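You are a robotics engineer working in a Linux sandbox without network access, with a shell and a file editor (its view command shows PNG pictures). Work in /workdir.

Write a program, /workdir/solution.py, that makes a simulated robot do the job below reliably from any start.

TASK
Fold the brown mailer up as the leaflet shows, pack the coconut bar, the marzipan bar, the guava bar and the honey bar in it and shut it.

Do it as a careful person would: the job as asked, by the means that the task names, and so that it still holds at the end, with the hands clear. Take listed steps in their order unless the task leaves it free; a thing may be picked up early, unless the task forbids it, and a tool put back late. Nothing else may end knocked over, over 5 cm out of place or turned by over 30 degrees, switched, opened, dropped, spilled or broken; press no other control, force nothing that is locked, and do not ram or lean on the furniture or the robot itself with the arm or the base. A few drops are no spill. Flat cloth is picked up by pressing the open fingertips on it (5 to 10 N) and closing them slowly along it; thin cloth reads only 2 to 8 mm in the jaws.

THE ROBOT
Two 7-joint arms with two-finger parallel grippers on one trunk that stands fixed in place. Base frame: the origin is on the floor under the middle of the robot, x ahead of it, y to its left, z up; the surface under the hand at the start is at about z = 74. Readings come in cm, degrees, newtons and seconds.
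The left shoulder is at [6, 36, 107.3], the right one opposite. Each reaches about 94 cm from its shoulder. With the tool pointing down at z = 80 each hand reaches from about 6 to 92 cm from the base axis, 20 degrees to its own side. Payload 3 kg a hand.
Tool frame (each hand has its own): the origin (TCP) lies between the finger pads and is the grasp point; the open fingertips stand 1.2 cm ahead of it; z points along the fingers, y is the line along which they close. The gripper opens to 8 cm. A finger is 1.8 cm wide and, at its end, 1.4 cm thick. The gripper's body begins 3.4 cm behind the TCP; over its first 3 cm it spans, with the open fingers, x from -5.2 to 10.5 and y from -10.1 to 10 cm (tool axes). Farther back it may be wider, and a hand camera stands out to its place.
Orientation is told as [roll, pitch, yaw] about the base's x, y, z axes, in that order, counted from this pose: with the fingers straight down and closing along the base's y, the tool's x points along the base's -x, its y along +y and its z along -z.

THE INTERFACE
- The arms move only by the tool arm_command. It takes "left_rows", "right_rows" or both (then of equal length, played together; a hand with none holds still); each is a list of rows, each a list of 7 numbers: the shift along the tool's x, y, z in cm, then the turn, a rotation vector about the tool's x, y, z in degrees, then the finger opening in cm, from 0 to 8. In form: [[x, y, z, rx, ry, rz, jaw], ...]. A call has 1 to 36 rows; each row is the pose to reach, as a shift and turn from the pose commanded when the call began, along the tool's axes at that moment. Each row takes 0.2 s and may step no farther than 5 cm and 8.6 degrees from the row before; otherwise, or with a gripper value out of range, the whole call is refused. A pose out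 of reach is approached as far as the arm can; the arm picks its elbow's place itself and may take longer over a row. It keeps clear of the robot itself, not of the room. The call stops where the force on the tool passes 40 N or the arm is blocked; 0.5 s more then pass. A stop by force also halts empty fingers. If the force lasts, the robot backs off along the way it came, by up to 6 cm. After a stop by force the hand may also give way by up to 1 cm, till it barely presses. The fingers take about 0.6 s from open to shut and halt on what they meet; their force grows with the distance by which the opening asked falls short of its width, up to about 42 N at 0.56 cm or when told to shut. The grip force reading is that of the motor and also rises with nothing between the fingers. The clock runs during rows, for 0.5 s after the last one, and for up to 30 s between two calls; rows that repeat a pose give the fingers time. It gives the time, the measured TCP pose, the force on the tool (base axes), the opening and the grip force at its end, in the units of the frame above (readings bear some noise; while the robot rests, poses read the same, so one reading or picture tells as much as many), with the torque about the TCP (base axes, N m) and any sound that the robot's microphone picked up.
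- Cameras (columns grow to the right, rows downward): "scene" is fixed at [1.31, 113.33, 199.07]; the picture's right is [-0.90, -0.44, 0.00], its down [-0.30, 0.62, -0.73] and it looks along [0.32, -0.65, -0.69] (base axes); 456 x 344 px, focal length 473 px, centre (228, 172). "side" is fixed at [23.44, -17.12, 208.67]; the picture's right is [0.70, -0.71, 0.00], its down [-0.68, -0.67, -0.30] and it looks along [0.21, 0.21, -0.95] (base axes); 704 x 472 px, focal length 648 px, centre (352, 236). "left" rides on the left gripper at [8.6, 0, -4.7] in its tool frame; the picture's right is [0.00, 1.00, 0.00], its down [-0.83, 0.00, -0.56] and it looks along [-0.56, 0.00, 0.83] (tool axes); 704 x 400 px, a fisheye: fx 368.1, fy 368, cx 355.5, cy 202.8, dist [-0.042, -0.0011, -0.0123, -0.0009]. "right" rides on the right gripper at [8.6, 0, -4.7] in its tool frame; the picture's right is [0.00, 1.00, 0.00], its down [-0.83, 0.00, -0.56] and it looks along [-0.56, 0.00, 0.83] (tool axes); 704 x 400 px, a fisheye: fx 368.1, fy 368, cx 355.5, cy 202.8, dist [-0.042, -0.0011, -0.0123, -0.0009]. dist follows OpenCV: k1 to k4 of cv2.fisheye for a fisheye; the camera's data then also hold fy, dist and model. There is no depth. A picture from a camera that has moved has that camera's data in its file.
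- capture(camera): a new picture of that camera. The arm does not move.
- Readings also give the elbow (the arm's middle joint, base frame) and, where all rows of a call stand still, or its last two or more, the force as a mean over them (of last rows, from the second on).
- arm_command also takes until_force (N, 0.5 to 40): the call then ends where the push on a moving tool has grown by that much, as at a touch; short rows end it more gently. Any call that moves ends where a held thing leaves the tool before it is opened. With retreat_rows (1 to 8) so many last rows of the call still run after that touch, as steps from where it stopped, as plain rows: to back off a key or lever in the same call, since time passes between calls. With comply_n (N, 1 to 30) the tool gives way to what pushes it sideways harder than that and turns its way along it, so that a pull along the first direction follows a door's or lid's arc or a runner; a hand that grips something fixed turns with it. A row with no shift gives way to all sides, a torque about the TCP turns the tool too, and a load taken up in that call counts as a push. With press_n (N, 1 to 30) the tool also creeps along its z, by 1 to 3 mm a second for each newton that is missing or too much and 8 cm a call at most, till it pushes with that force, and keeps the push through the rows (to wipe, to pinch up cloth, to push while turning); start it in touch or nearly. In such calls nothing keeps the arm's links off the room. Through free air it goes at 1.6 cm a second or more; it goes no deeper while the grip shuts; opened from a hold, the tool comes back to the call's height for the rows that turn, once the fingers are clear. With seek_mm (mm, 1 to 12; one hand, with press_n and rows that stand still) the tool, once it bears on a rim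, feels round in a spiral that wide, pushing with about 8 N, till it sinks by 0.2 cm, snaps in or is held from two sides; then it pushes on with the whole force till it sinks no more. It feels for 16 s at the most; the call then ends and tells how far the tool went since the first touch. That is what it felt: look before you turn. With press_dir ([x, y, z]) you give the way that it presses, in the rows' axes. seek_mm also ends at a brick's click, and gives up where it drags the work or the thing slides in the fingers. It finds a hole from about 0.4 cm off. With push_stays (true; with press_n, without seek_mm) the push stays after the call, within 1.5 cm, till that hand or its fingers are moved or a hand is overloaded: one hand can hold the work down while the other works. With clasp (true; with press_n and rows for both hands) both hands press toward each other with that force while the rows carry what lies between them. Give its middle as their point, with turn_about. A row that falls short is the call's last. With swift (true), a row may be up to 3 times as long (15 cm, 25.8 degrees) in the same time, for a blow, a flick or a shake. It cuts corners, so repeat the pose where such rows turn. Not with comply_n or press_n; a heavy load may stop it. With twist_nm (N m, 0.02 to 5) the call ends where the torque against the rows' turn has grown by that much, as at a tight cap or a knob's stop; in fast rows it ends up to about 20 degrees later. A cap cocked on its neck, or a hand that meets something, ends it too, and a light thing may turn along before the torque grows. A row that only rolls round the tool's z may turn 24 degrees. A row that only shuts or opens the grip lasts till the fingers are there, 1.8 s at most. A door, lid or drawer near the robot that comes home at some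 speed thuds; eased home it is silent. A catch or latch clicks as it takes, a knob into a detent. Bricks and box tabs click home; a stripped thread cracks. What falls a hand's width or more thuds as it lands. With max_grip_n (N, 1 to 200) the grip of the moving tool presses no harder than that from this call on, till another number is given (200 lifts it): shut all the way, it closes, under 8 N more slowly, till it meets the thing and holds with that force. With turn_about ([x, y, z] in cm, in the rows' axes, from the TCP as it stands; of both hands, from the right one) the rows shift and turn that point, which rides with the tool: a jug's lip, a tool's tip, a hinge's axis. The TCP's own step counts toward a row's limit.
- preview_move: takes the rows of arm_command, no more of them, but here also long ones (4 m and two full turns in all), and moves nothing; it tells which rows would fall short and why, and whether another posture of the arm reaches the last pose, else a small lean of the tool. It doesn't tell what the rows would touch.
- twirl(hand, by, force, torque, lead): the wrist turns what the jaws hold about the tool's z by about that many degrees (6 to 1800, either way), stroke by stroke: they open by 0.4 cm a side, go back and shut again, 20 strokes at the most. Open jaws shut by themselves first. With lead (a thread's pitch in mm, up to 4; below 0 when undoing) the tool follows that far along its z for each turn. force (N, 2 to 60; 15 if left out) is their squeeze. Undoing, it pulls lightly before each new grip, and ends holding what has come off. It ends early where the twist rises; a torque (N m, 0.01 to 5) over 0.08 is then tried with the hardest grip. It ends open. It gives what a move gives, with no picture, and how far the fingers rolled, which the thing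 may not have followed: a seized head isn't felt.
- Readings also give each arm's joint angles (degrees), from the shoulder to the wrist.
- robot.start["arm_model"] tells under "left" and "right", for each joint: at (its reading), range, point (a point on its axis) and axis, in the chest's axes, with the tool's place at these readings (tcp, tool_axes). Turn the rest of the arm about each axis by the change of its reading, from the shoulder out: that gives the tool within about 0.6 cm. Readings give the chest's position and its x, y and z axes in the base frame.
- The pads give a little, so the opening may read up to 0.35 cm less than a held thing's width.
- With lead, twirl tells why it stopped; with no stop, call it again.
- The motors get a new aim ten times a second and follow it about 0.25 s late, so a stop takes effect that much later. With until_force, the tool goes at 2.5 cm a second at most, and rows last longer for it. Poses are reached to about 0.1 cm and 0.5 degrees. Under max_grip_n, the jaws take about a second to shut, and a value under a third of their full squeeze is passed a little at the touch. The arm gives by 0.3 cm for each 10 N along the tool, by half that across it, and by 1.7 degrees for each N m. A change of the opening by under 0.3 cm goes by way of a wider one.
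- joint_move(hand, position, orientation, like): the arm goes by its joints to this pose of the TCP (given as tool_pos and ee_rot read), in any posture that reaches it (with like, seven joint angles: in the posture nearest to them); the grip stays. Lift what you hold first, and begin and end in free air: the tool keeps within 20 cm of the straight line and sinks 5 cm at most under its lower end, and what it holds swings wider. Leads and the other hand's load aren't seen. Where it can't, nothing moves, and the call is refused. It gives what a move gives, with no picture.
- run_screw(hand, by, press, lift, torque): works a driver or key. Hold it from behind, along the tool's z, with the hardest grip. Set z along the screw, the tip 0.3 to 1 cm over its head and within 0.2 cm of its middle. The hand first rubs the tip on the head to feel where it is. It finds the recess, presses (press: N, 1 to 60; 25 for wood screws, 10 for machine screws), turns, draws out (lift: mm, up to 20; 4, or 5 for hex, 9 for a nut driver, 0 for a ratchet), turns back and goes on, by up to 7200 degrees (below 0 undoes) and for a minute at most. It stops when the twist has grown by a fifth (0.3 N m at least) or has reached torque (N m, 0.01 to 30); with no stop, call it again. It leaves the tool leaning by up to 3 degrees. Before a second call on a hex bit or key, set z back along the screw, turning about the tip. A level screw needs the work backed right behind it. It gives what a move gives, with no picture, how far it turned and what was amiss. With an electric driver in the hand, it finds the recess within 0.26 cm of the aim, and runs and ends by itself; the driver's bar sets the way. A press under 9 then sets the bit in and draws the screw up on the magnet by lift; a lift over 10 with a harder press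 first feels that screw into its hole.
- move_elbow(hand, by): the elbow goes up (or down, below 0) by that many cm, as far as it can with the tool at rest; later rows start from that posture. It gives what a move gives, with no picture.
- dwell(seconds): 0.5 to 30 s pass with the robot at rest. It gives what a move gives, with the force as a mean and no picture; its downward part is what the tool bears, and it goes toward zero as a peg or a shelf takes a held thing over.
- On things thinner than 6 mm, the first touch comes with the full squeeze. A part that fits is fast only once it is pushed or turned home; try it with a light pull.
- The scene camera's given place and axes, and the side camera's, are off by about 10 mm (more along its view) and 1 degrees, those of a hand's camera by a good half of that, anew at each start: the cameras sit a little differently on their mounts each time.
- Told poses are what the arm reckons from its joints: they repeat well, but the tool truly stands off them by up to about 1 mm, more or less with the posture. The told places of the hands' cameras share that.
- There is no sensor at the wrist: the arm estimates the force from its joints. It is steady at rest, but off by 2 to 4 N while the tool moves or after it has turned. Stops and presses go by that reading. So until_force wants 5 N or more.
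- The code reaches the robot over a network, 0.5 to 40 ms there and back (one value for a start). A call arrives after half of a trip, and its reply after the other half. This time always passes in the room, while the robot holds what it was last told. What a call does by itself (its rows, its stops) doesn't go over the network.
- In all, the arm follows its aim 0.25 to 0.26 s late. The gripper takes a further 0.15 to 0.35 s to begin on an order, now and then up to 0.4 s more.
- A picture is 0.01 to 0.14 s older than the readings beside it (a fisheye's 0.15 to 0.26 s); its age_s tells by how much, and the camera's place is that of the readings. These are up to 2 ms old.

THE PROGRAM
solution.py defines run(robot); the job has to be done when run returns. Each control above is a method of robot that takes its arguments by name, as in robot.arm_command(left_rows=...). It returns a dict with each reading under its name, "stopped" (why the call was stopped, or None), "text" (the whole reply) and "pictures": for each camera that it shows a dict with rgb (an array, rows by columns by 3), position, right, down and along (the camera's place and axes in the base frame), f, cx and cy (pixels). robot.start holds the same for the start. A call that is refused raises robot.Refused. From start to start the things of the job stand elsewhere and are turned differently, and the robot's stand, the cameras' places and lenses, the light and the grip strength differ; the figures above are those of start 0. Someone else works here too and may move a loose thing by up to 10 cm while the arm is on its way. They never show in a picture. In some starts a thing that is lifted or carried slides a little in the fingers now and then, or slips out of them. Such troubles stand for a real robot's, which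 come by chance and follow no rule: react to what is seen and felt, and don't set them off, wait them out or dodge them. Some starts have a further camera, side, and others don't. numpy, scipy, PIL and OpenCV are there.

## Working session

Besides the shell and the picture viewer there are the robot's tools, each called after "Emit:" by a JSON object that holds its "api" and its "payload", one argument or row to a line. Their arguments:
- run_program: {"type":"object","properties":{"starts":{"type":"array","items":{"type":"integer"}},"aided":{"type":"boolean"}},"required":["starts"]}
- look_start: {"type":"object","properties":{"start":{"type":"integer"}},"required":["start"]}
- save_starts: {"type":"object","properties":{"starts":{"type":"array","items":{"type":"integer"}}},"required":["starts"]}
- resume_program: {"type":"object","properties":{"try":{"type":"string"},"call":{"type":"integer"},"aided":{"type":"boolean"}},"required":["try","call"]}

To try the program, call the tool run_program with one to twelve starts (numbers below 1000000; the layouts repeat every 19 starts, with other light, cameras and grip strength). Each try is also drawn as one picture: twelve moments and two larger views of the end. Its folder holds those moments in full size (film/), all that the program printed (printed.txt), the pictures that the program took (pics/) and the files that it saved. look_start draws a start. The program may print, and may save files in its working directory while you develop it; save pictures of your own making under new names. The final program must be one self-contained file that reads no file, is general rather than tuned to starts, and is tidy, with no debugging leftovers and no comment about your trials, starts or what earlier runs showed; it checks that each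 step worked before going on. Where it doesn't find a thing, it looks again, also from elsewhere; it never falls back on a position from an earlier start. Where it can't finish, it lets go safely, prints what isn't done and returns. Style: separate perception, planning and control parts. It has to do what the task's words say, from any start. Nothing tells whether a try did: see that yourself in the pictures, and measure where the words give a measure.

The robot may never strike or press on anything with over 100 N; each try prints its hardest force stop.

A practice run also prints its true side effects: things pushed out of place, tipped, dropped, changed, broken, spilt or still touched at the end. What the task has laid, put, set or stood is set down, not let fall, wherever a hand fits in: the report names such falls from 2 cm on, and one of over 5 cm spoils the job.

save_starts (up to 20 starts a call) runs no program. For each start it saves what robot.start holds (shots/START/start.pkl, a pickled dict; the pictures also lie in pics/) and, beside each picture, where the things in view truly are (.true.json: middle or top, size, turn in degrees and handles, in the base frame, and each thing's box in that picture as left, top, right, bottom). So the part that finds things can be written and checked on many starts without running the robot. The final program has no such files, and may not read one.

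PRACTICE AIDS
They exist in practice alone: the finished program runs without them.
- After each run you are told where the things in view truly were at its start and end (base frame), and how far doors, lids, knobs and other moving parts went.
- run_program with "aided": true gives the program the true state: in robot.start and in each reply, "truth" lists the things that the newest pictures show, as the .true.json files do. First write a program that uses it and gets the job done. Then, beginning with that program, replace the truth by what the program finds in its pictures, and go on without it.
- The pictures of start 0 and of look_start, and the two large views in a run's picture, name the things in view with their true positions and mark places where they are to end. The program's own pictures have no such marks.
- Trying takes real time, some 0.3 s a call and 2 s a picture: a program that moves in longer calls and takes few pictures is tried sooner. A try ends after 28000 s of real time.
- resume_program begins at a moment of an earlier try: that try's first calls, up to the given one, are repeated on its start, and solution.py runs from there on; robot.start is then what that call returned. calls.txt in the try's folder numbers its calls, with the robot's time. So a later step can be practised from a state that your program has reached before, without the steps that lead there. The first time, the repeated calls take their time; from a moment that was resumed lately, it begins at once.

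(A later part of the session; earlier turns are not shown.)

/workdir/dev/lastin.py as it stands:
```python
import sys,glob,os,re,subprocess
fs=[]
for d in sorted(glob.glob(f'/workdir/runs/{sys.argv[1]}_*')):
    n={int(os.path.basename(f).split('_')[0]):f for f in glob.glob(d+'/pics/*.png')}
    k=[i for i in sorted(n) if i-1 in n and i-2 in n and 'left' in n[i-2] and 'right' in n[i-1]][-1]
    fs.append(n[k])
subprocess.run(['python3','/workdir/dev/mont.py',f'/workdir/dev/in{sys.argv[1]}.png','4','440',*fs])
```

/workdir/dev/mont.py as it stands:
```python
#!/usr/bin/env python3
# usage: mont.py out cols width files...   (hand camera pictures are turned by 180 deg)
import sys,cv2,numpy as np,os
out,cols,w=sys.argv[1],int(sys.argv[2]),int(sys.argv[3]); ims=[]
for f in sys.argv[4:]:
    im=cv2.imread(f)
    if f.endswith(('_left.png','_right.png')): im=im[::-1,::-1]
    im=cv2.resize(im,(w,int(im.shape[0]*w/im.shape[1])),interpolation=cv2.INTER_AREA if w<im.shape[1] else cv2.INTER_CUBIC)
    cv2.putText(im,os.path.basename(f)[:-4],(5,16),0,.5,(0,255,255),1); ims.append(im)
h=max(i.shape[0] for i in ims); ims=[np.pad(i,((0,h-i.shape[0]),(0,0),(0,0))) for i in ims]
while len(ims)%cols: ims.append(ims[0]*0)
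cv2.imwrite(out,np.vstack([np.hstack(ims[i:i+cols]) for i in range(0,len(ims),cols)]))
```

Emit:
{"api": "run_program", "payload": {
  "starts": [1067,1068,1069,1070,1071,1072,1073,1074,1075,1076]
}}

```text
start 1067: the program ran to its end; ended at 720 s after 384 calls; force stops 0; side effects: none; picture: runs/089_start1067/film.png
truly, at the start (base frame, cm): brown mailer middle [57.6, -8.7, 74.1], turned -105.0 degrees; coconut bar middle [52.0, 15.3, 74.8], turned -114.0 degrees; brown mailer inside top [58.0, -8.8, 74.3], turned -105.0 degrees; marzipan bar middle [60.6, 18.6, 74.8], turned -159.0 degrees; guava bar middle [61.2, -35.2, 74.8], turned -37.0 degrees; honey bar middle [74.5, -35.2, 74.8], turned 25.0 degrees; brown mailer left front ear middle [53.5, 4.6, 74.1], turned to -0.0 degrees (shut 90.0, open 0.0); brown mailer left inner wall middle [62.3, 8.5, 74.1], turned to 0.0 degrees (shut 90.0, open 0.0); brown mailer left wall top middle [61.6, 5.9, 74.1], turned to 0.0 degrees (shut 90.0, open 0.0); brown mailer left outer wall middle [60.9, 3.2, 74.1], turned to -0.0 degrees (shut 90.0, open 0.0); brown mailer front wall middle [50.3, -6.7, 74.1], turned to 0.0 degrees (shut 90.0, open 0.0); brown mailer left back ear middle [67.9, 0.6, 74.1], turned to 0.0 degrees (shut 90.0, open 0.0); brown mailer right inner wall middle [52.8, -25.8, 74.1], turned to 0.0 degrees (shut 90.0, open 0.0); brown mailer right wall top middle [53.6, -23.2, 74.1], turned to 0.0 degrees (shut 90.0, open 0.0); brown mailer right outer wall middle [54.3, -20.5, 74.1], turned to -0.0 degrees (shut 90.0, open 0.0); brown mailer back wall middle [64.9, -10.7, 74.1], turned to -0.0 degrees (shut 90.0, open 0.0)
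truly, at the end (base frame, cm): brown mailer middle [53.2, 1.4, 74.1], turned -88.0 degrees; coconut bar middle [52.1, 7.1, 75.1], turned 2.0 degrees; brown mailer inside top [53.6, 1.4, 74.3], turned -88.0 degrees; marzipan bar middle [52.3, 3.2, 75.1], turned -178.0 degrees; guava bar middle [52.4, -4.3, 75.1], turned 3.0 degrees; honey bar middle [52.2, -0.6, 75.1], turned 2.0 degrees; brown mailer right wall top middle [53.5, -8.2, 79.1], turned to 90.2 degrees (shut 90.0, open 0.0); brown mailer left wall top middle [52.9, 10.9, 79.1], turned to 90.5 degrees (shut 90.0, open 0.0); brown mailer right front ear middle [50.3, -8.3, 76.7], turned to 89.4 degrees (shut 90.0, open 0.0); brown mailer left front ear middle [49.7, 10.8, 76.7], turned to 89.3 degrees (shut 90.0, open 0.0); brown mailer right outer wall middle [53.5, -8.5, 76.6], turned to 89.4 degrees (shut 90.0, open 0.0); brown mailer left outer wall middle [52.9, 11.2, 76.6], turned to 89.4 degrees (shut 90.0, open 0.0); brown mailer right lid wing middle [53.7, -7.2, 77.1], turned to 93.2 degrees (shut 90.0, open 0.0); brown mailer right inner wall middle [53.5, -7.8, 76.7], turned to 89.0 degrees (shut 90.0, open 0.0); brown mailer left lid wing middle [53.2, 10.0, 77.1], turned to 93.2 degrees (shut 90.0, open 0.0); brown mailer left inner wall middle [52.9, 10.5, 76.7], turned to 88.7 degrees (shut 90.0, open 0.0)
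truly, parts that move: brown mailer left front ear turns from 90 (shut) to 0 (open) degrees: -0 at the start, -0 to 163.8 on the way, 89.3 at the end; brown mailer left inner wall turns from 90 (shut) to 0 (open) degrees: 0 at the start, 0 to 109.3 on the way, 88.7 at the end; brown mailer left wall top turns from 90 (shut) to 0 (open) degrees: 0 at the start, -0.4 to 96.7 on the way, 90.5 at the end; brown mailer left outer wall turns from 90 (shut) to 0 (open) degrees: -0 at the start, -0 to 89.9 on the way, 89.4 at the end; brown mailer front wall turns from 90 (shut) to 0 (open) degrees: 0 at the start, 0 to 100.9 on the way, 83.7 at the end; brown mailer left back ear turns from 90 (shut) to 0 (open) degrees: 0 at the start, -2.9 to 154.4 on the way, 89.4 at the end; brown mailer right inner wall turns from 90 (shut) to 0 (open) degrees: 0 at the start, 0 to 109.6 on the way, 89 at the end; brown mailer right wall top turns from 90 (shut) to 0 (open) degrees: 0 at the start, 0 to 97.7 on the way, 90.2 at the end
The coconut bar slipped from the fingers.
Could not pack the coconut bar: the bar is not in the box
The marzipan bar slipped from the fingers.
Could not pack the marzipan bar: the bar is not in the box
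Done: the four bars are in the shut mailer.

start 1068: the program ran to its end; ended at 796 s after 448 calls; force stops 3, the hardest at 40 N; side effects: none; picture: runs/089_start1068/film.png
truly, at the start (base frame, cm): brown mailer middle [49.1, 5.4, 74.1], turned 109.0 degrees; coconut bar middle [46.3, 37.9, 74.8], turned -159.0 degrees; brown mailer inside top [48.7, 5.3, 74.3], turned 109.0 degrees; marzipan bar middle [56.1, 35.6, 74.8], turned -8.0 degrees; guava bar middle [61.3, -23.9, 74.8], turned 163.0 degrees; honey bar middle [41.5, -31.4, 74.8], turned -162.0 degrees; brown mailer right front ear middle [52.3, 19.0, 74.1], turned to -0.0 degrees (shut 90.0, open 0.0); brown mailer right wall top middle [44.1, 19.7, 74.1], turned to 0.0 degrees (shut 90.0, open 0.0); brown mailer right inner wall middle [43.2, 22.2, 74.1], turned to 0.0 degrees (shut 90.0, open 0.0); brown mailer right outer wall middle [45.0, 17.1, 74.1], turned to -0.0 degrees (shut 90.0, open 0.0); brown mailer left inner wall middle [55.0, -11.3, 74.1], turned to -0.0 degrees (shut 90.0, open 0.0); brown mailer left wall top middle [54.1, -8.8, 74.1], turned to -0.0 degrees (shut 90.0, open 0.0); brown mailer right back ear middle [38.2, 14.0, 74.1], turned to 0.0 degrees (shut 90.0, open 0.0); brown mailer left outer wall middle [53.2, -6.2, 74.1], turned to -0.0 degrees (shut 90.0, open 0.0); brown mailer front wall middle [56.3, 8.0, 74.1], turned to 0.0 degrees (shut 90.0, open 0.0); brown mailer left back ear middle [45.9, -8.1, 74.1], turned to 0.0 degrees (shut 90.0, open 0.0)
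truly, at the end (base frame, cm): brown mailer middle [46.0, 0.5, 74.1], turned -90.0 degrees; coconut bar middle [44.9, 6.1, 75.1], turned -180.0 degrees; brown mailer inside top [46.4, 0.5, 74.3], turned -90.0 degrees; guava bar middle [45.0, -5.3, 75.1], turned -180.0 degrees; honey bar middle [45.0, -1.4, 75.1], turned -180.0 degrees; brown mailer right wall top middle [46.1, -9.0, 79.1], turned to 89.7 degrees (shut 90.0, open 0.0); brown mailer left wall top middle [45.9, 10.1, 79.0], turned to 90.6 degrees (shut 90.0, open 0.0); brown mailer right front ear middle [42.9, -9.0, 76.7], turned to 89.4 degrees (shut 90.0, open 0.0); brown mailer left front ear middle [42.7, 10.0, 76.7], turned to 89.4 degrees (shut 90.0, open 0.0); brown mailer right outer wall middle [46.1, -9.3, 76.6], turned to 89.4 degrees (shut 90.0, open 0.0); brown mailer left outer wall middle [45.9, 10.4, 76.6], turned to 89.4 degrees (shut 90.0, open 0.0); brown mailer right lid wing middle [46.3, -8.1, 77.1], turned to 93.1 degrees (shut 90.0, open 0.0); brown mailer right inner wall middle [46.1, -8.6, 76.7], turned to 89.4 degrees (shut 90.0, open 0.0); brown mailer left lid wing middle [46.1, 9.1, 77.1], turned to 93.7 degrees (shut 90.0, open 0.0); brown mailer left inner wall middle [45.9, 9.7, 76.7], turned to 88.6 degrees (shut 90.0, open 0.0); brown mailer right back ear middle [49.0, -9.0, 76.5], turned to 89.4 degrees (shut 90.0, open 0.0)
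truly, parts that move: brown mailer right front ear turns from 90 (shut) to 0 (open) degrees: -0 at the start, -0 to 164.9 on the way, 89.4 at the end; brown mailer right wall top turns from 90 (shut) to 0 (open) degrees: 0 at the start, 0 to 96.9 on the way, 89.7 at the end; brown mailer right inner wall turns from 90 (shut) to 0 (open) degrees: 0 at the start, 0 to 111 on the way, 89.4 at the end; brown mailer right outer wall turns from 90 (shut) to 0 (open) degrees: -0 at the start, -0 to 90.5 on the way, 89.4 at the end; brown mailer left inner wall turns from 90 (shut) to 0 (open) degrees: -0 at the start, -0 to 110.7 on the way, 88.6 at the end; brown mailer left wall top turns from 90 (shut) to 0 (open) degrees: -0 at the start, -0.5 to 96 on the way, 90.6 at the end; brown mailer right back ear turns from 90 (shut) to 0 (open) degrees: 0 at the start, -1.3 to 156.3 on the way, 89.4 at the end; brown mailer left outer wall turns from 90 (shut) to 0 (open) degrees: -0 at the start, -0 to 90.2 on the way, 89.4 at the end
The honey bar slipped from the fingers.
Could not pack the honey bar: the bar is not in the box
Done: the four bars are in the shut mailer.

start 1069: the program ran to its end; ended at 709 s after 378 calls; force stops 0; side effects: none; picture: runs/089_start1069/film.png
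truly, at the start (base frame, cm): brown mailer middle [65.9, 6.4, 74.1], turned -174.0 degrees; coconut bar middle [56.0, 33.3, 74.8], turned 46.0 degrees; brown mailer inside top [66.0, 6.0, 74.3], turned -174.0 degrees; marzipan bar middle [64.3, 23.5, 74.8], turned 21.0 degrees; guava bar middle [52.6, -34.8, 74.8], turned 80.0 degrees; honey bar middle [61.7, -39.2, 74.8], turned -24.0 degrees; brown mailer right front ear middle [53.5, 12.7, 74.1], turned to -0.0 degrees (shut 90.0, open 0.0); brown mailer front wall middle [65.2, 13.9, 74.1], turned to 0.0 degrees (shut 90.0, open 0.0); brown mailer right outer wall middle [53.7, 5.2, 74.1], turned to -0.0 degrees (shut 90.0, open 0.0); brown mailer right wall top middle [50.9, 4.9, 74.1], turned to 0.0 degrees (shut 90.0, open 0.0); brown mailer right inner wall middle [48.2, 4.7, 74.1], turned to 0.0 degrees (shut 90.0, open 0.0); brown mailer right lid wing middle [57.0, -9.7, 74.1], turned to 0.0 degrees (shut 90.0, open 0.0); brown mailer left front ear middle [76.8, 15.0, 74.1], turned to -0.0 degrees (shut 90.0, open 0.0); brown mailer tuck flap middle [68.1, -15.6, 74.1], turned to -0.0 degrees (shut 90.0, open 0.0); brown mailer right back ear middle [55.0, -2.2, 74.1], turned to 0.0 degrees (shut 90.0, open 0.0); brown mailer lid middle [67.4, -8.6, 74.1], turned to -0.0 degrees (shut 90.0, open 0.0)
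truly, at the end (base frame, cm): brown mailer middle [50.3, 0.7, 74.1], turned -88.0 degrees; coconut bar middle [49.2, 6.2, 75.1], turned -177.0 degrees; brown mailer inside top [50.7, 0.7, 74.3], turned -88.0 degrees; marzipan bar middle [49.3, 2.4, 75.1], turned 2.0 degrees; guava bar middle [49.3, -5.0, 75.1], turned 2.0 degrees; honey bar middle [49.0, -1.1, 75.1], turned 2.0 degrees; brown mailer right wall top middle [50.6, -8.8, 79.1], turned to 90.2 degrees (shut 90.0, open 0.0); brown mailer left wall top middle [50.0, 10.2, 79.0], turned to 90.7 degrees (shut 90.0, open 0.0); brown mailer right front ear middle [47.4, -8.9, 76.7], turned to 89.4 degrees (shut 90.0, open 0.0); brown mailer left front ear middle [46.8, 10.1, 76.7], turned to 89.4 degrees (shut 90.0, open 0.0); brown mailer right outer wall middle [50.6, -9.2, 76.6], turned to 89.4 degrees (shut 90.0, open 0.0); brown mailer left outer wall middle [50.0, 10.5, 76.6], turned to 89.4 degrees (shut 90.0, open 0.0); brown mailer right lid wing middle [50.8, -7.9, 77.1], turned to 93.3 degrees (shut 90.0, open 0.0); brown mailer left lid wing middle [50.2, 9.3, 77.1], turned to 92.8 degrees (shut 90.0, open 0.0); brown mailer right inner wall middle [50.6, -8.4, 76.7], turned to 88.9 degrees (shut 90.0, open 0.0); brown mailer left inner wall middle [50.0, 9.8, 76.7], turned to 88.4 degrees (shut 90.0, open 0.0)
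truly, parts that move: brown mailer right front ear turns from 90 (shut) to 0 (open) degrees: -0 at the start, -0 to 165.5 on the way, 89.4 at the end; brown mailer front wall turns from 90 (shut) to 0 (open) degrees: 0 at the start, 0 to 99.7 on the way, 83.7 at the end; brown mailer right outer wall turns from 90 (shut) to 0 (open) degrees: -0 at the start, -0 to 90.4 on the way, 89.4 at the end; brown mailer right wall top turns from 90 (shut) to 0 (open) degrees: 0 at the start, 0 to 99.2 on the way, 90.2 at the end; brown mailer right inner wall turns from 90 (shut) to 0 (open) degrees: 0 at the start, 0 to 110.3 on the way, 88.9 at the end; brown mailer right lid wing turns from 90 (shut) to 0 (open) degrees: 0 at the start, 0 to 172 on the way, 93.3 at the end; brown mailer left front ear turns from 90 (shut) to 0 (open) degrees: -0 at the start, -0 to 162.3 on the way, 89.4 at the end; brown mailer tuck flap turns from 90 (shut) to 0 (open) degrees: -0 at the start, -0 to 102.2 on the way, 86 at the end
Done: the four bars are in the shut mailer.

start 1070: the program ran to its end; ended at 701 s after 367 calls; force stops 1, the hardest at 40 N; side effects: none; picture: runs/089_start1070/film.png
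truly, at the start (base frame, cm): brown mailer middle [45.6, -0.2, 74.1], turned -73.0 degrees; coconut bar middle [50.8, 27.6, 74.8], turned -127.0 degrees; brown mailer inside top [45.9, -0.1, 74.3], turned -73.0 degrees; marzipan bar middle [60.8, 32.0, 74.8], turned -99.0 degrees; guava bar middle [42.4, -32.3, 74.8], turned -128.0 degrees; honey bar middle [69.5, -11.4, 74.8], turned -112.0 degrees; brown mailer right inner wall middle [50.6, -17.3, 74.1], turned to 0.0 degrees (shut 90.0, open 0.0); brown mailer right wall top middle [49.9, -14.7, 74.1], turned to 0.0 degrees (shut 90.0, open 0.0); brown mailer right outer wall middle [49.1, -12.0, 74.1], turned to -0.0 degrees (shut 90.0, open 0.0); brown mailer right front ear middle [41.7, -13.6, 74.1], turned to -0.0 degrees (shut 90.0, open 0.0); brown mailer right back ear middle [56.0, -9.3, 74.1], turned to 0.0 degrees (shut 90.0, open 0.0); brown mailer front wall middle [38.3, -2.4, 74.1], turned to 0.0 degrees (shut 90.0, open 0.0); brown mailer right lid wing middle [63.1, -5.9, 74.1], turned to 0.0 degrees (shut 90.0, open 0.0); brown mailer left lid wing middle [57.1, 14.1, 74.1], turned to 0.0 degrees (shut 90.0, open 0.0); brown mailer left back ear middle [49.4, 13.1, 74.1], turned to 0.0 degrees (shut 90.0, open 0.0); brown mailer back wall middle [52.9, 1.9, 74.1], turned to -0.0 degrees (shut 90.0, open 0.0)
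truly, at the end (base frame, cm): brown mailer middle [46.1, -0.5, 74.1], turned -90.0 degrees; coconut bar middle [45.2, 5.2, 75.1], turned 0.0 degrees; brown mailer inside top [46.5, -0.5, 74.3], turned -90.0 degrees; marzipan bar middle [45.2, 1.4, 75.1], turned 0.0 degrees; guava bar middle [45.4, -6.3, 75.1], turned -180.0 degrees; honey bar middle [45.4, -2.4, 75.1], turned -180.0 degrees; brown mailer left wall top middle [46.1, 9.1, 79.0], turned to 90.7 degrees (shut 90.0, open 0.0); brown mailer right wall top middle [46.1, -10.0, 79.1], turned to 90.0 degrees (shut 90.0, open 0.0); brown mailer left front ear middle [42.9, 9.0, 76.7], turned to 89.4 degrees (shut 90.0, open 0.0); brown mailer right front ear middle [42.9, -10.0, 76.7], turned to 89.4 degrees (shut 90.0, open 0.0); brown mailer left outer wall middle [46.1, 9.4, 76.6], turned to 89.4 degrees (shut 90.0, open 0.0); brown mailer right outer wall middle [46.1, -10.3, 76.6], turned to 89.4 degrees (shut 90.0, open 0.0); brown mailer left lid wing middle [46.3, 8.1, 77.1], turned to 93.8 degrees (shut 90.0, open 0.0); brown mailer left inner wall middle [46.1, 8.7, 76.7], turned to 88.5 degrees (shut 90.0, open 0.0); brown mailer right lid wing middle [46.3, -9.1, 77.1], turned to 93.2 degrees (shut 90.0, open 0.0); brown mailer right inner wall middle [46.1, -9.6, 76.7], turned to 89.2 degrees (shut 90.0, open 0.0)
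truly, parts that move: brown mailer right inner wall turns from 90 (shut) to 0 (open) degrees: 0 at the start, 0 to 111.3 on the way, 89.2 at the end; brown mailer right wall top turns from 90 (shut) to 0 (open) degrees: 0 at the start, 0 to 98.5 on the way, 90 at the end; brown mailer right outer wall turns from 90 (shut) to 0 (open) degrees: -0 at the start, -0 to 90.5 on the way, 89.4 at the end; brown mailer right front ear turns from 90 (shut) to 0 (open) degrees: -0 at the start, -0 to 163.7 on the way, 89.4 at the end; brown mailer right back ear turns from 90 (shut) to 0 (open) degrees: 0 at the start, -1.4 to 154.8 on the way, 89.4 at the end; brown mailer front wall turns from 90 (shut) to 0 (open) degrees: 0 at the start, 0 to 96.4 on the way, 83.7 at the end; brown mailer right lid wing turns from 90 (shut) to 0 (open) degrees: 0 at the start, 0 to 172 on the way, 93.2 at the end; brown mailer left lid wing turns from 90 (shut) to 0 (open) degrees: 0 at the start, 0 to 172 on the way, 93.8 at the end
Done: the four bars are in the shut mailer.

start 1071: the program ran to its end; ended at 744 s after 402 calls; force stops 0; side effects: none; picture: runs/089_start1071/film.png
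truly, at the start (base frame, cm): brown mailer middle [66.9, 3.1, 74.1], turned 146.0 degrees; coconut bar middle [60.8, 23.6, 74.8], turned -45.0 degrees; brown mailer inside top [66.6, 2.8, 74.3], turned 146.0 degrees; marzipan bar middle [49.0, 26.3, 74.8], turned 176.0 degrees; guava bar middle [55.6, -30.9, 74.8], turned -156.0 degrees; honey bar middle [68.7, -31.0, 74.8], turned -139.0 degrees; brown mailer right front ear middle [61.4, 15.9, 74.1], turned to -0.0 degrees (shut 90.0, open 0.0); brown mailer right inner wall middle [52.2, 13.2, 74.1], turned to 0.0 degrees (shut 90.0, open 0.0); brown mailer right wall top middle [54.4, 11.6, 74.1], turned to 0.0 degrees (shut 90.0, open 0.0); brown mailer right outer wall middle [56.7, 10.1, 74.1], turned to -0.0 degrees (shut 90.0, open 0.0); brown mailer front wall middle [71.1, 9.4, 74.1], turned to 0.0 degrees (shut 90.0, open 0.0); brown mailer tuck flap middle [54.4, -15.1, 74.1], turned to -0.0 degrees (shut 90.0, open 0.0); brown mailer right back ear middle [53.0, 3.6, 74.1], turned to 0.0 degrees (shut 90.0, open 0.0); brown mailer lid middle [58.4, -9.3, 74.1], turned to -0.0 degrees (shut 90.0, open 0.0); brown mailer left lid wing middle [66.9, -15.3, 74.1], turned to 0.0 degrees (shut 90.0, open 0.0); brown mailer right lid wing middle [49.7, -3.5, 74.1], turned to 0.0 degrees (shut 90.0, open 0.0)
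truly, at the end (base frame, cm): brown mailer middle [50.3, -0.4, 74.1], turned -91.0 degrees; coconut bar middle [49.5, 5.1, 75.1], turned -3.0 degrees; brown mailer inside top [50.7, -0.4, 74.3], turned -91.0 degrees; marzipan bar middle [49.1, 1.2, 75.1], turned 178.0 degrees; guava bar middle [49.1, -6.4, 75.1], turned 177.0 degrees; honey bar middle [49.5, -2.5, 75.1], turned 178.0 degrees; brown mailer left wall top middle [50.5, 9.1, 79.1], turned to 90.2 degrees (shut 90.0, open 0.0); brown mailer right wall top middle [50.0, -9.9, 79.0], turned to 91.6 degrees (shut 90.0, open 0.0); brown mailer left front ear middle [47.4, 9.2, 76.7], turned to 89.4 degrees (shut 90.0, open 0.0); brown mailer right front ear middle [46.9, -9.8, 76.7], turned to 89.4 degrees (shut 90.0, open 0.0); brown mailer left outer wall middle [50.6, 9.4, 76.6], turned to 89.4 degrees (shut 90.0, open 0.0); brown mailer right outer wall middle [50.0, -10.3, 76.6], turned to 89.4 degrees (shut 90.0, open 0.0); brown mailer left lid wing middle [50.7, 8.2, 77.1], turned to 93.0 degrees (shut 90.0, open 0.0); brown mailer left inner wall middle [50.5, 8.7, 76.7], turned to 88.9 degrees (shut 90.0, open 0.0); brown mailer right lid wing middle [50.2, -9.0, 77.1], turned to 92.7 degrees (shut 90.0, open 0.0); brown mailer right inner wall middle [50.1, -9.6, 76.7], turned to 87.6 degrees (shut 90.0, open 0.0)
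truly, parts that move: brown mailer right front ear turns from 90 (shut) to 0 (open) degrees: -0 at the start, -0 to 163.7 on the way, 89.4 at the end; brown mailer right inner wall turns from 90 (shut) to 0 (open) degrees: 0 at the start, 0 to 110.3 on the way, 87.6 at the end; brown mailer right wall top turns from 90 (shut) to 0 (open) degrees: 0 at the start, 0 to 98.5 on the way, 91.6 at the end; brown mailer right outer wall turns from 90 (shut) to 0 (open) degrees: -0 at the start, -0 to 90.5 on the way, 89.4 at the end; brown mailer front wall turns from 90 (shut) to 0 (open) degrees: 0 at the start, 0 to 100.1 on the way, 83.9 at the end; brown mailer tuck flap turns from 90 (shut) to 0 (open) degrees: -0 at the start, -0 to 101.7 on the way, 85.9 at the end; brown mailer right back ear turns from 90 (shut) to 0 (open) degrees: 0 at the start, -1.4 to 155.5 on the way, 89.4 at the end; brown mailer lid turns from 90 (shut) to 0 (open) degrees: -0 at the start, -0.2 to 93.1 on the way, 93.1 at the end
Done: the four bars are in the shut mailer.

start 1072: the program ran to its end; ended at 690 s after 366 calls; force stops 0; side effects: none; picture: runs/089_start1072/film.png
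truly, at the start (base frame, cm): brown mailer middle [46.1, -14.5, 74.1], turned -105.0 degrees; coconut bar middle [52.9, 11.8, 74.8], turned 46.0 degrees; brown mailer inside top [46.5, -14.6, 74.3], turned -105.0 degrees; marzipan bar middle [43.3, 19.9, 74.8], turned -6.0 degrees; guava bar middle [61.6, -41.0, 74.8], turned -107.0 degrees; honey bar middle [37.1, -41.1, 74.8], turned -90.0 degrees; brown mailer left inner wall middle [50.8, 2.7, 74.1], turned to 0.0 degrees (shut 90.0, open 0.0); brown mailer left wall top middle [50.1, 0.1, 74.1], turned to 0.0 degrees (shut 90.0, open 0.0); brown mailer left outer wall middle [49.3, -2.6, 74.1], turned to -0.0 degrees (shut 90.0, open 0.0); brown mailer left front ear middle [42.0, -1.2, 74.1], turned to -0.0 degrees (shut 90.0, open 0.0); brown mailer left back ear middle [56.4, -5.2, 74.1], turned to 0.0 degrees (shut 90.0, open 0.0); brown mailer front wall middle [38.8, -12.5, 74.1], turned to 0.0 degrees (shut 90.0, open 0.0); brown mailer left lid wing middle [63.5, -8.4, 74.1], turned to 0.0 degrees (shut 90.0, open 0.0); brown mailer right inner wall middle [41.4, -31.6, 74.1], turned to 0.0 degrees (shut 90.0, open 0.0); brown mailer right wall top middle [42.1, -29.0, 74.1], turned to 0.0 degrees (shut 90.0, open 0.0); brown mailer back wall middle [53.4, -16.5, 74.1], turned to -0.0 degrees (shut 90.0, open 0.0)
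truly, at the end (base frame, cm): brown mailer middle [46.9, 0.7, 74.1], turned -87.0 degrees; coconut bar middle [45.5, 6.3, 75.1], turned -177.0 degrees; brown mailer inside top [47.3, 0.7, 74.3], turned -87.0 degrees; marzipan bar middle [45.9, 2.3, 75.1], turned 4.0 degrees; guava bar middle [46.1, -5.2, 75.1], turned -177.0 degrees; honey bar middle [46.0, -1.4, 75.1], turned -177.0 degrees; brown mailer right wall top middle [47.4, -8.8, 79.0], turned to 90.7 degrees (shut 90.0, open 0.0); brown mailer left wall top middle [46.4, 10.2, 79.1], turned to 89.8 degrees (shut 90.0, open 0.0); brown mailer right front ear middle [44.2, -8.9, 76.7], turned to 89.4 degrees (shut 90.0, open 0.0); brown mailer left front ear middle [43.2, 10.1, 76.7], turned to 89.4 degrees (shut 90.0, open 0.0); brown mailer right outer wall middle [47.4, -9.1, 76.6], turned to 89.4 degrees (shut 90.0, open 0.0); brown mailer left outer wall middle [46.4, 10.6, 76.6], turned to 89.4 degrees (shut 90.0, open 0.0); brown mailer right inner wall middle [47.4, -8.4, 76.7], turned to 88.5 degrees (shut 90.0, open 0.0); brown mailer right lid wing middle [47.6, -7.8, 77.1], turned to 93.9 degrees (shut 90.0, open 0.0); brown mailer left inner wall middle [46.5, 9.9, 76.7], turned to 89.4 degrees (shut 90.0, open 0.0); brown mailer left lid wing middle [46.8, 9.3, 77.1], turned to 93.8 degrees (shut 90.0, open 0.0)
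truly, parts that move: brown mailer left inner wall turns from 90 (shut) to 0 (open) degrees: 0 at the start, 0 to 109.3 on the way, 89.4 at the end; brown mailer left wall top turns from 90 (shut) to 0 (open) degrees: 0 at the start, -0.5 to 97.6 on the way, 89.8 at the end; brown mailer left outer wall turns from 90 (shut) to 0 (open) degrees: -0 at the start, -0.1 to 90.5 on the way, 89.4 at the end; brown mailer left front ear turns from 90 (shut) to 0 (open) degrees: -0 at the start, -1.6 to 164.8 on the way, 89.4 at the end; brown mailer left back ear turns from 90 (shut) to 0 (open) degrees: 0 at the start, -2.9 to 156 on the way, 89.4 at the end; brown mailer front wall turns from 90 (shut) to 0 (open) degrees: 0 at the start, 0 to 101.3 on the way, 83.7 at the end; brown mailer left lid wing turns from 90 (shut) to 0 (open) degrees: 0 at the start, 0 to 172 on the way, 93.8 at the end; brown mailer right inner wall turns from 90 (shut) to 0 (open) degrees: 0 at the start, 0 to 101.3 on the way, 88.5 at the end
Done: the four bars are in the shut mailer.

start 1073: the program ran to its end; ended at 783 s after 418 calls; force stops 1, the hardest at 40 N; side effects: none; picture: runs/089_start1073/film.png
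truly, at the start (base frame, cm): brown mailer middle [43.7, -5.3, 74.1], turned -124.0 degrees; coconut bar middle [40.2, 16.8, 74.8], turned -13.0 degrees; brown mailer inside top [44.0, -5.5, 74.3], turned -124.0 degrees; marzipan bar middle [69.1, 21.7, 74.8], turned 66.0 degrees; guava bar middle [36.6, -29.4, 74.8], turned -3.0 degrees; honey bar middle [67.3, -27.9, 74.8], turned -25.0 degrees; brown mailer left inner wall middle [53.7, 9.4, 74.1], turned to 0.0 degrees (shut 90.0, open 0.0); brown mailer left wall top middle [52.2, 7.2, 74.1], turned to 0.0 degrees (shut 90.0, open 0.0); brown mailer left outer wall middle [50.6, 4.9, 74.1], turned to -0.0 degrees (shut 90.0, open 0.0); brown mailer left front ear middle [44.2, 8.6, 74.1], turned to -0.0 degrees (shut 90.0, open 0.0); brown mailer left back ear middle [56.5, 0.1, 74.1], turned to 0.0 degrees (shut 90.0, open 0.0); brown mailer right lid wing middle [50.3, -22.5, 74.1], turned to 0.0 degrees (shut 90.0, open 0.0); brown mailer left lid wing middle [62.1, -5.2, 74.1], turned to 0.0 degrees (shut 90.0, open 0.0); brown mailer right back ear middle [43.2, -19.2, 74.1], turned to 0.0 degrees (shut 90.0, open 0.0); brown mailer tuck flap middle [61.9, -17.8, 74.1], turned to -0.0 degrees (shut 90.0, open 0.0); brown mailer lid middle [56.1, -13.8, 74.1], turned to -0.0 degrees (shut 90.0, open 0.0)
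truly, at the end (base frame, cm): brown mailer middle [46.4, 0.1, 74.1], turned -89.0 degrees; coconut bar middle [45.3, 5.7, 75.1], turned 1.0 degrees; brown mailer inside top [46.8, 0.1, 74.3], turned -89.0 degrees; marzipan bar middle [45.5, 1.9, 75.1], turned -179.0 degrees; guava bar middle [45.4, -5.6, 75.1], turned 1.0 degrees; honey bar middle [45.5, -1.8, 75.1], turned 0.0 degrees; brown mailer right wall top middle [46.6, -9.5, 79.1], turned to 90.3 degrees (shut 90.0, open 0.0); brown mailer left wall top middle [46.3, 9.6, 79.1], turned to 89.7 degrees (shut 90.0, open 0.0); brown mailer right front ear middle [43.3, -9.5, 76.7], turned to 89.4 degrees (shut 90.0, open 0.0); brown mailer left front ear middle [43.1, 9.5, 76.7], turned to 89.4 degrees (shut 90.0, open 0.0); brown mailer right outer wall middle [46.6, -9.8, 76.6], turned to 89.4 degrees (shut 90.0, open 0.0); brown mailer left outer wall middle [46.3, 9.9, 76.6], turned to 89.4 degrees (shut 90.0, open 0.0); brown mailer right lid wing middle [46.8, -8.6, 77.1], turned to 92.7 degrees (shut 90.0, open 0.0); brown mailer right inner wall middle [46.5, -9.1, 76.7], turned to 88.9 degrees (shut 90.0, open 0.0); brown mailer left lid wing middle [46.5, 8.7, 77.1], turned to 93.2 degrees (shut 90.0, open 0.0); brown mailer left inner wall middle [46.3, 9.2, 76.7], turned to 89.4 degrees (shut 90.0, open 0.0)
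truly, parts that move: brown mailer left inner wall turns from 90 (shut) to 0 (open) degrees: 0 at the start, 0 to 110.5 on the way, 89.4 at the end; brown mailer left wall top turns from 90 (shut) to 0 (open) degrees: 0 at the start, -0.5 to 96.6 on the way, 89.7 at the end; brown mailer left outer wall turns from 90 (shut) to 0 (open) degrees: -0 at the start, -0.1 to 90.5 on the way, 89.4 at the end; brown mailer left front ear turns from 90 (shut) to 0 (open) degrees: -0 at the start, -0 to 166.5 on the way, 89.4 at the end; brown mailer left back ear turns from 90 (shut) to 0 (open) degrees: 0 at the start, -3.1 to 153.5 on the way, 89.4 at the end; brown mailer right lid wing turns from 90 (shut) to 0 (open) degrees: 0 at the start, 0 to 172 on the way, 92.7 at the end; brown mailer left lid wing turns from 90 (shut) to 0 (open) degrees: 0 at the start, 0 to 172 on the way, 93.2 at the end; brown mailer right back ear turns from 90 (shut) to 0 (open) degrees: 0 at the start, -1.4 to 155.1 on the way, 89.4 at the end
Done: the four bars are in the shut mailer.

start 1074: the program ran to its end; ended at 776 s after 430 calls; force stops 4, the hardest at 40 N; side effects: none; picture: runs/089_start1074/film.png
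truly, at the start (base frame, cm): brown mailer middle [57.2, 4.3, 74.1], turned 108.0 degrees; coconut bar middle [49.8, 42.6, 74.8], turned 175.0 degrees; brown mailer inside top [56.8, 4.2, 74.3], turned 108.0 degrees; marzipan bar middle [38.1, 21.3, 74.8], turned -152.0 degrees; guava bar middle [46.7, -21.7, 74.8], turned -134.0 degrees; honey bar middle [46.1, -34.7, 74.8], turned 118.0 degrees; brown mailer left lid wing middle [46.0, -10.3, 74.1], turned to 0.0 degrees (shut 90.0, open 0.0); brown mailer left back ear middle [53.7, -9.1, 74.1], turned to 0.0 degrees (shut 90.0, open 0.0); brown mailer left inner wall middle [62.6, -12.6, 74.1], turned to 0.0 degrees (shut 90.0, open 0.0); brown mailer right inner wall middle [51.8, 21.3, 74.1], turned to 0.0 degrees (shut 90.0, open 0.0); brown mailer left wall top middle [61.8, -10.1, 74.1], turned to 0.0 degrees (shut 90.0, open 0.0); brown mailer left outer wall middle [61.0, -7.4, 74.1], turned to -0.0 degrees (shut 90.0, open 0.0); brown mailer right wall top middle [52.6, 18.7, 74.1], turned to 0.0 degrees (shut 90.0, open 0.0); brown mailer right front ear middle [60.7, 17.7, 74.1], turned to -0.0 degrees (shut 90.0, open 0.0); brown mailer lid middle [42.9, -0.3, 74.1], turned to -0.0 degrees (shut 90.0, open 0.0); brown mailer right outer wall middle [53.4, 16.0, 74.1], turned to -0.0 degrees (shut 90.0, open 0.0)
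truly, at the end (base frame, cm): brown mailer middle [47.0, -0.6, 74.1], turned -92.0 degrees; coconut bar middle [46.0, 4.9, 75.1], turned 177.0 degrees; brown mailer inside top [47.4, -0.7, 74.3], turned -92.0 degrees; marzipan bar middle [45.8, 1.1, 75.1], turned 177.0 degrees; guava bar middle [45.7, -6.5, 75.1], turned 177.0 degrees; honey bar middle [45.9, -2.5, 75.1], turned -2.0 degrees; brown mailer left wall top middle [47.3, 8.9, 79.1], turned to 90.3 degrees (shut 90.0, open 0.0); brown mailer right wall top middle [46.6, -10.2, 79.0], turned to 91.2 degrees (shut 90.0, open 0.0); brown mailer left front ear middle [44.1, 9.0, 76.7], turned to 89.4 degrees (shut 90.0, open 0.0); brown mailer right front ear middle [43.4, -10.0, 76.7], turned to 89.4 degrees (shut 90.0, open 0.0); brown mailer left outer wall middle [47.3, 9.2, 76.6], turned to 89.4 degrees (shut 90.0, open 0.0); brown mailer right outer wall middle [46.6, -10.5, 76.6], turned to 89.4 degrees (shut 90.0, open 0.0); brown mailer left lid wing middle [47.5, 7.9, 77.1], turned to 93.8 degrees (shut 90.0, open 0.0); brown mailer left inner wall middle [47.3, 8.5, 76.7], turned to 88.9 degrees (shut 90.0, open 0.0); brown mailer right lid wing middle [46.8, -9.1, 77.1], turned to 97.1 degrees (shut 90.0, open 0.0); brown mailer right inner wall middle [46.6, -9.8, 76.7], turned to 88.0 degrees (shut 90.0, open 0.0)
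truly, parts that move: brown mailer left lid wing turns from 90 (shut) to 0 (open) degrees: 0 at the start, 0 to 172 on the way, 93.8 at the end; brown mailer left back ear turns from 90 (shut) to 0 (open) degrees: 0 at the start, -3.3 to 156.1 on the way, 89.4 at the end; brown mailer left inner wall turns from 90 (shut) to 0 (open) degrees: 0 at the start, 0 to 101.8 on the way, 88.9 at the end; brown mailer right inner wall turns from 90 (shut) to 0 (open) degrees: 0 at the start, 0 to 105.6 on the way, 88 at the end; brown mailer left wall top turns from 90 (shut) to 0 (open) degrees: 0 at the start, -0.6 to 98.3 on the way, 90.3 at the end; brown mailer left outer wall turns from 90 (shut) to 0 (open) degrees: -0 at the start, -0 to 90.5 on the way, 89.4 at the end; brown mailer right wall top turns from 90 (shut) to 0 (open) degrees: 0 at the start, 0 to 98.8 on the way, 91.2 at the end; brown mailer right front ear turns from 90 (shut) to 0 (open) degrees: -0 at the start, -0 to 164 on the way, 89.4 at the end
Done: the four bars are in the shut mailer.

start 1075: the program ran to its end; ended at 748 s after 398 calls; force stops 1, the hardest at 40 N; side effects: none; picture: runs/089_start1075/film.png
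truly, at the start (base frame, cm): brown mailer middle [44.6, -1.1, 74.1], turned -79.0 degrees; coconut bar middle [41.9, 29.4, 74.8], turned 19.0 degrees; brown mailer inside top [45.0, -1.0, 74.3], turned -79.0 degrees; marzipan bar middle [51.6, 22.3, 74.8], turned 94.0 degrees; guava bar middle [47.1, -39.5, 74.8], turned -54.0 degrees; honey bar middle [61.6, -23.1, 74.8], turned 65.0 degrees; brown mailer right inner wall middle [48.1, -18.5, 74.1], turned to 0.0 degrees (shut 90.0, open 0.0); brown mailer right wall top middle [47.5, -15.9, 74.1], turned to 0.0 degrees (shut 90.0, open 0.0); brown mailer left lid wing middle [57.4, 12.1, 74.1], turned to 0.0 degrees (shut 90.0, open 0.0); brown mailer right outer wall middle [47.0, -13.1, 74.1], turned to -0.0 degrees (shut 90.0, open 0.0); brown mailer right back ear middle [54.2, -11.1, 74.1], turned to 0.0 degrees (shut 90.0, open 0.0); brown mailer right front ear middle [39.6, -14.0, 74.1], turned to -0.0 degrees (shut 90.0, open 0.0); brown mailer left back ear middle [49.7, 11.9, 74.1], turned to 0.0 degrees (shut 90.0, open 0.0); brown mailer right lid wing middle [61.5, -8.4, 74.1], turned to 0.0 degrees (shut 90.0, open 0.0); brown mailer tuck flap middle [66.3, 3.2, 74.1], turned to -0.0 degrees (shut 90.0, open 0.0); brown mailer lid middle [59.4, 1.9, 74.1], turned to -0.0 degrees (shut 90.0, open 0.0)
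truly, at the end (base frame, cm): brown mailer middle [46.8, 0.0, 74.1], turned -89.0 degrees; coconut bar middle [45.6, 5.6, 75.1], turned 0.0 degrees; brown mailer inside top [47.2, 0.0, 74.3], turned -89.0 degrees; marzipan bar middle [45.9, 1.8, 75.1], turned -180.0 degrees; brown mailer left wall top middle [46.6, 9.5, 79.1], turned to 89.0 degrees (shut 90.0, open 0.0); brown mailer right wall top middle [47.0, -9.5, 79.1], turned to 89.7 degrees (shut 90.0, open 0.0); brown mailer left front ear middle [43.4, 9.5, 76.7], turned to 89.4 degrees (shut 90.0, open 0.0); brown mailer right front ear middle [43.8, -9.6, 76.7], turned to 89.4 degrees (shut 90.0, open 0.0); brown mailer right outer wall middle [47.0, -9.8, 76.6], turned to 89.4 degrees (shut 90.0, open 0.0); brown mailer left outer wall middle [46.6, 9.9, 76.6], turned to 89.4 degrees (shut 90.0, open 0.0); brown mailer right lid wing middle [47.2, -8.6, 77.1], turned to 93.1 degrees (shut 90.0, open 0.0); brown mailer left lid wing middle [46.9, 8.6, 77.1], turned to 94.0 degrees (shut 90.0, open 0.0); brown mailer left inner wall middle [46.7, 9.2, 76.7], turned to 90.2 degrees (shut 90.0, open 0.0); brown mailer right inner wall middle [47.0, -9.1, 76.7], turned to 89.5 degrees (shut 90.0, open 0.0); brown mailer right back ear middle [49.9, -9.4, 76.5], turned to 89.4 degrees (shut 90.0, open 0.0); brown mailer left back ear middle [49.6, 9.6, 76.5], turned to 89.4 degrees (shut 90.0, open 0.0)
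truly, parts that move: brown mailer right inner wall turns from 90 (shut) to 0 (open) degrees: 0 at the start, 0 to 111 on the way, 89.5 at the end; brown mailer right wall top turns from 90 (shut) to 0 (open) degrees: 0 at the start, 0 to 98 on the way, 89.7 at the end; brown mailer left lid wing turns from 90 (shut) to 0 (open) degrees: 0 at the start, 0 to 172 on the way, 94 at the end; brown mailer right outer wall turns from 90 (shut) to 0 (open) degrees: -0 at the start, -0 to 90.5 on the way, 89.4 at the end; brown mailer right back ear turns from 90 (shut) to 0 (open) degrees: 0 at the start, -1.3 to 156.5 on the way, 89.4 at the end; brown mailer right front ear turns from 90 (shut) to 0 (open) degrees: -0 at the start, -0 to 163.9 on the way, 89.4 at the end; brown mailer left back ear turns from 90 (shut) to 0 (open) degrees: 0 at the start, -3.4 to 155 on the way, 89.4 at the end; brown mailer right lid wing turns from 90 (shut) to 0 (open) degrees: 0 at the start, 0 to 172 on the way, 93.1 at the end
Done: the four bars are in the shut mailer.

start 1076: the program ran to its end; ended at 715 s after 377 calls; force stops 0; side effects: none; picture: runs/089_start1076/film.png
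truly, at the start (base frame, cm): brown mailer middle [41.6, 1.6, 74.1], turned -72.0 degrees; coconut bar middle [41.4, 32.1, 74.8], turned -51.0 degrees; brown mailer inside top [42.0, 1.8, 74.3], turned -72.0 degrees; marzipan bar middle [46.3, 24.1, 74.8], turned 15.0 degrees; guava bar middle [32.7, -29.9, 74.8], turned -153.0 degrees; honey bar middle [55.9, -33.8, 74.8], turned -10.0 degrees; brown mailer left lid wing middle [52.9, 16.2, 74.1], turned to 0.0 degrees (shut 90.0, open 0.0); leaflet middle [78.3, 10.0, 87.3], turned -85.0 degrees; brown mailer left back ear middle [45.2, 15.0, 74.1], turned to 0.0 degrees (shut 90.0, open 0.0); brown mailer tuck flap middle [62.7, 8.3, 74.1], turned to -0.0 degrees (shut 90.0, open 0.0); brown mailer lid middle [55.9, 6.2, 74.1], turned to -0.0 degrees (shut 90.0, open 0.0); brown mailer right inner wall middle [46.9, -15.3, 74.1], turned to 0.0 degrees (shut 90.0, open 0.0); brown mailer back wall middle [48.8, 3.9, 74.1], turned to -0.0 degrees (shut 90.0, open 0.0); brown mailer left inner wall middle [36.2, 18.6, 74.1], turned to 0.0 degrees (shut 90.0, open 0.0); brown mailer left wall top middle [37.0, 16.0, 74.1], turned to 0.0 degrees (shut 90.0, open 0.0); brown mailer right wall top middle [46.1, -12.8, 74.1], turned to 0.0 degrees (shut 90.0, open 0.0)
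truly, at the end (base frame, cm): brown mailer middle [46.3, -0.6, 74.1], turned -91.0 degrees; coconut bar middle [45.2, 4.9, 75.1], turned -1.0 degrees; brown mailer inside top [46.7, -0.6, 74.3], turned -91.0 degrees; marzipan bar middle [45.3, 1.1, 75.1], turned -1.0 degrees; guava bar middle [45.4, -6.3, 75.1], turned 179.0 degrees; honey bar middle [45.5, -2.5, 75.1], turned -1.0 degrees; brown mailer left wall top middle [46.4, 8.9, 79.1], turned to 90.5 degrees (shut 90.0, open 0.0); brown mailer right wall top middle [46.2, -10.1, 79.1], turned to 90.1 degrees (shut 90.0, open 0.0); brown mailer left front ear middle [43.2, 8.9, 76.7], turned to 89.4 degrees (shut 90.0, open 0.0); brown mailer right front ear middle [43.0, -10.1, 76.7], turned to 89.4 degrees (shut 90.0, open 0.0); brown mailer left outer wall middle [46.5, 9.2, 76.6], turned to 89.4 degrees (shut 90.0, open 0.0); brown mailer right outer wall middle [46.2, -10.5, 76.6], turned to 89.4 degrees (shut 90.0, open 0.0); brown mailer left lid wing middle [46.5, 8.0, 77.1], turned to 94.1 degrees (shut 90.0, open 0.0); brown mailer left inner wall middle [46.4, 8.5, 76.7], turned to 88.6 degrees (shut 90.0, open 0.0); brown mailer right lid wing middle [46.3, -9.1, 77.1], turned to 96.3 degrees (shut 90.0, open 0.0); brown mailer right inner wall middle [46.2, -9.8, 76.7], turned to 89.0 degrees (shut 90.0, open 0.0)
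truly, parts that move: brown mailer left lid wing turns from 90 (shut) to 0 (open) degrees: 0 at the start, 0 to 172 on the way, 94.1 at the end; brown mailer left back ear turns from 90 (shut) to 0 (open) degrees: 0 at the start, -3.6 to 155.5 on the way, 89.4 at the end; brown mailer tuck flap turns from 90 (shut) to 0 (open) degrees: -0 at the start, -0 to 98.5 on the way, 86.7 at the end; brown mailer lid turns from 90 (shut) to 0 (open) degrees: -0 at the start, -0.2 to 92.4 on the way, 92.4 at the end; brown mailer right inner wall turns from 90 (shut) to 0 (open) degrees: 0 at the start, 0 to 110.3 on the way, 89 at the end; brown mailer back wall turns from 90 (shut) to 0 (open) degrees: -0 at the start, -0.1 to 90.4 on the way, 90.3 at the end; brown mailer left inner wall turns from 90 (shut) to 0 (open) degrees: 0 at the start, 0 to 99.8 on the way, 88.6 at the end; brown mailer left wall top turns from 90 (shut) to 0 (open) degrees: 0 at the start, -0.5 to 97.8 on the way, 90.5 at the end
The guava bar slipped from the fingers.
Could not pack the guava bar: the bar is not in the box
Done: the four bars are in the shut mailer.
```

```bash
cd /workdir && cmp solution.py dev/final_089.py && echo same; python3 dev/lastin.py 089; F=""; for s in $(seq 1067 1076); do F="$F $(ls runs/089_start$s/pics/*left.png | tail -1)"; done; python3 dev/mont.py dev/end089.png 4 400 $F; ls -la dev/in089.png dev/end089.png; wc -l solution.py
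```

```text
same
-rw-r--r-- 1 agent agent 1219514 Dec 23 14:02 dev/end089.png
-rw-r--r-- 1 agent agent 1403503 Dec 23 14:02 dev/in089.png
1730 solution.py
```

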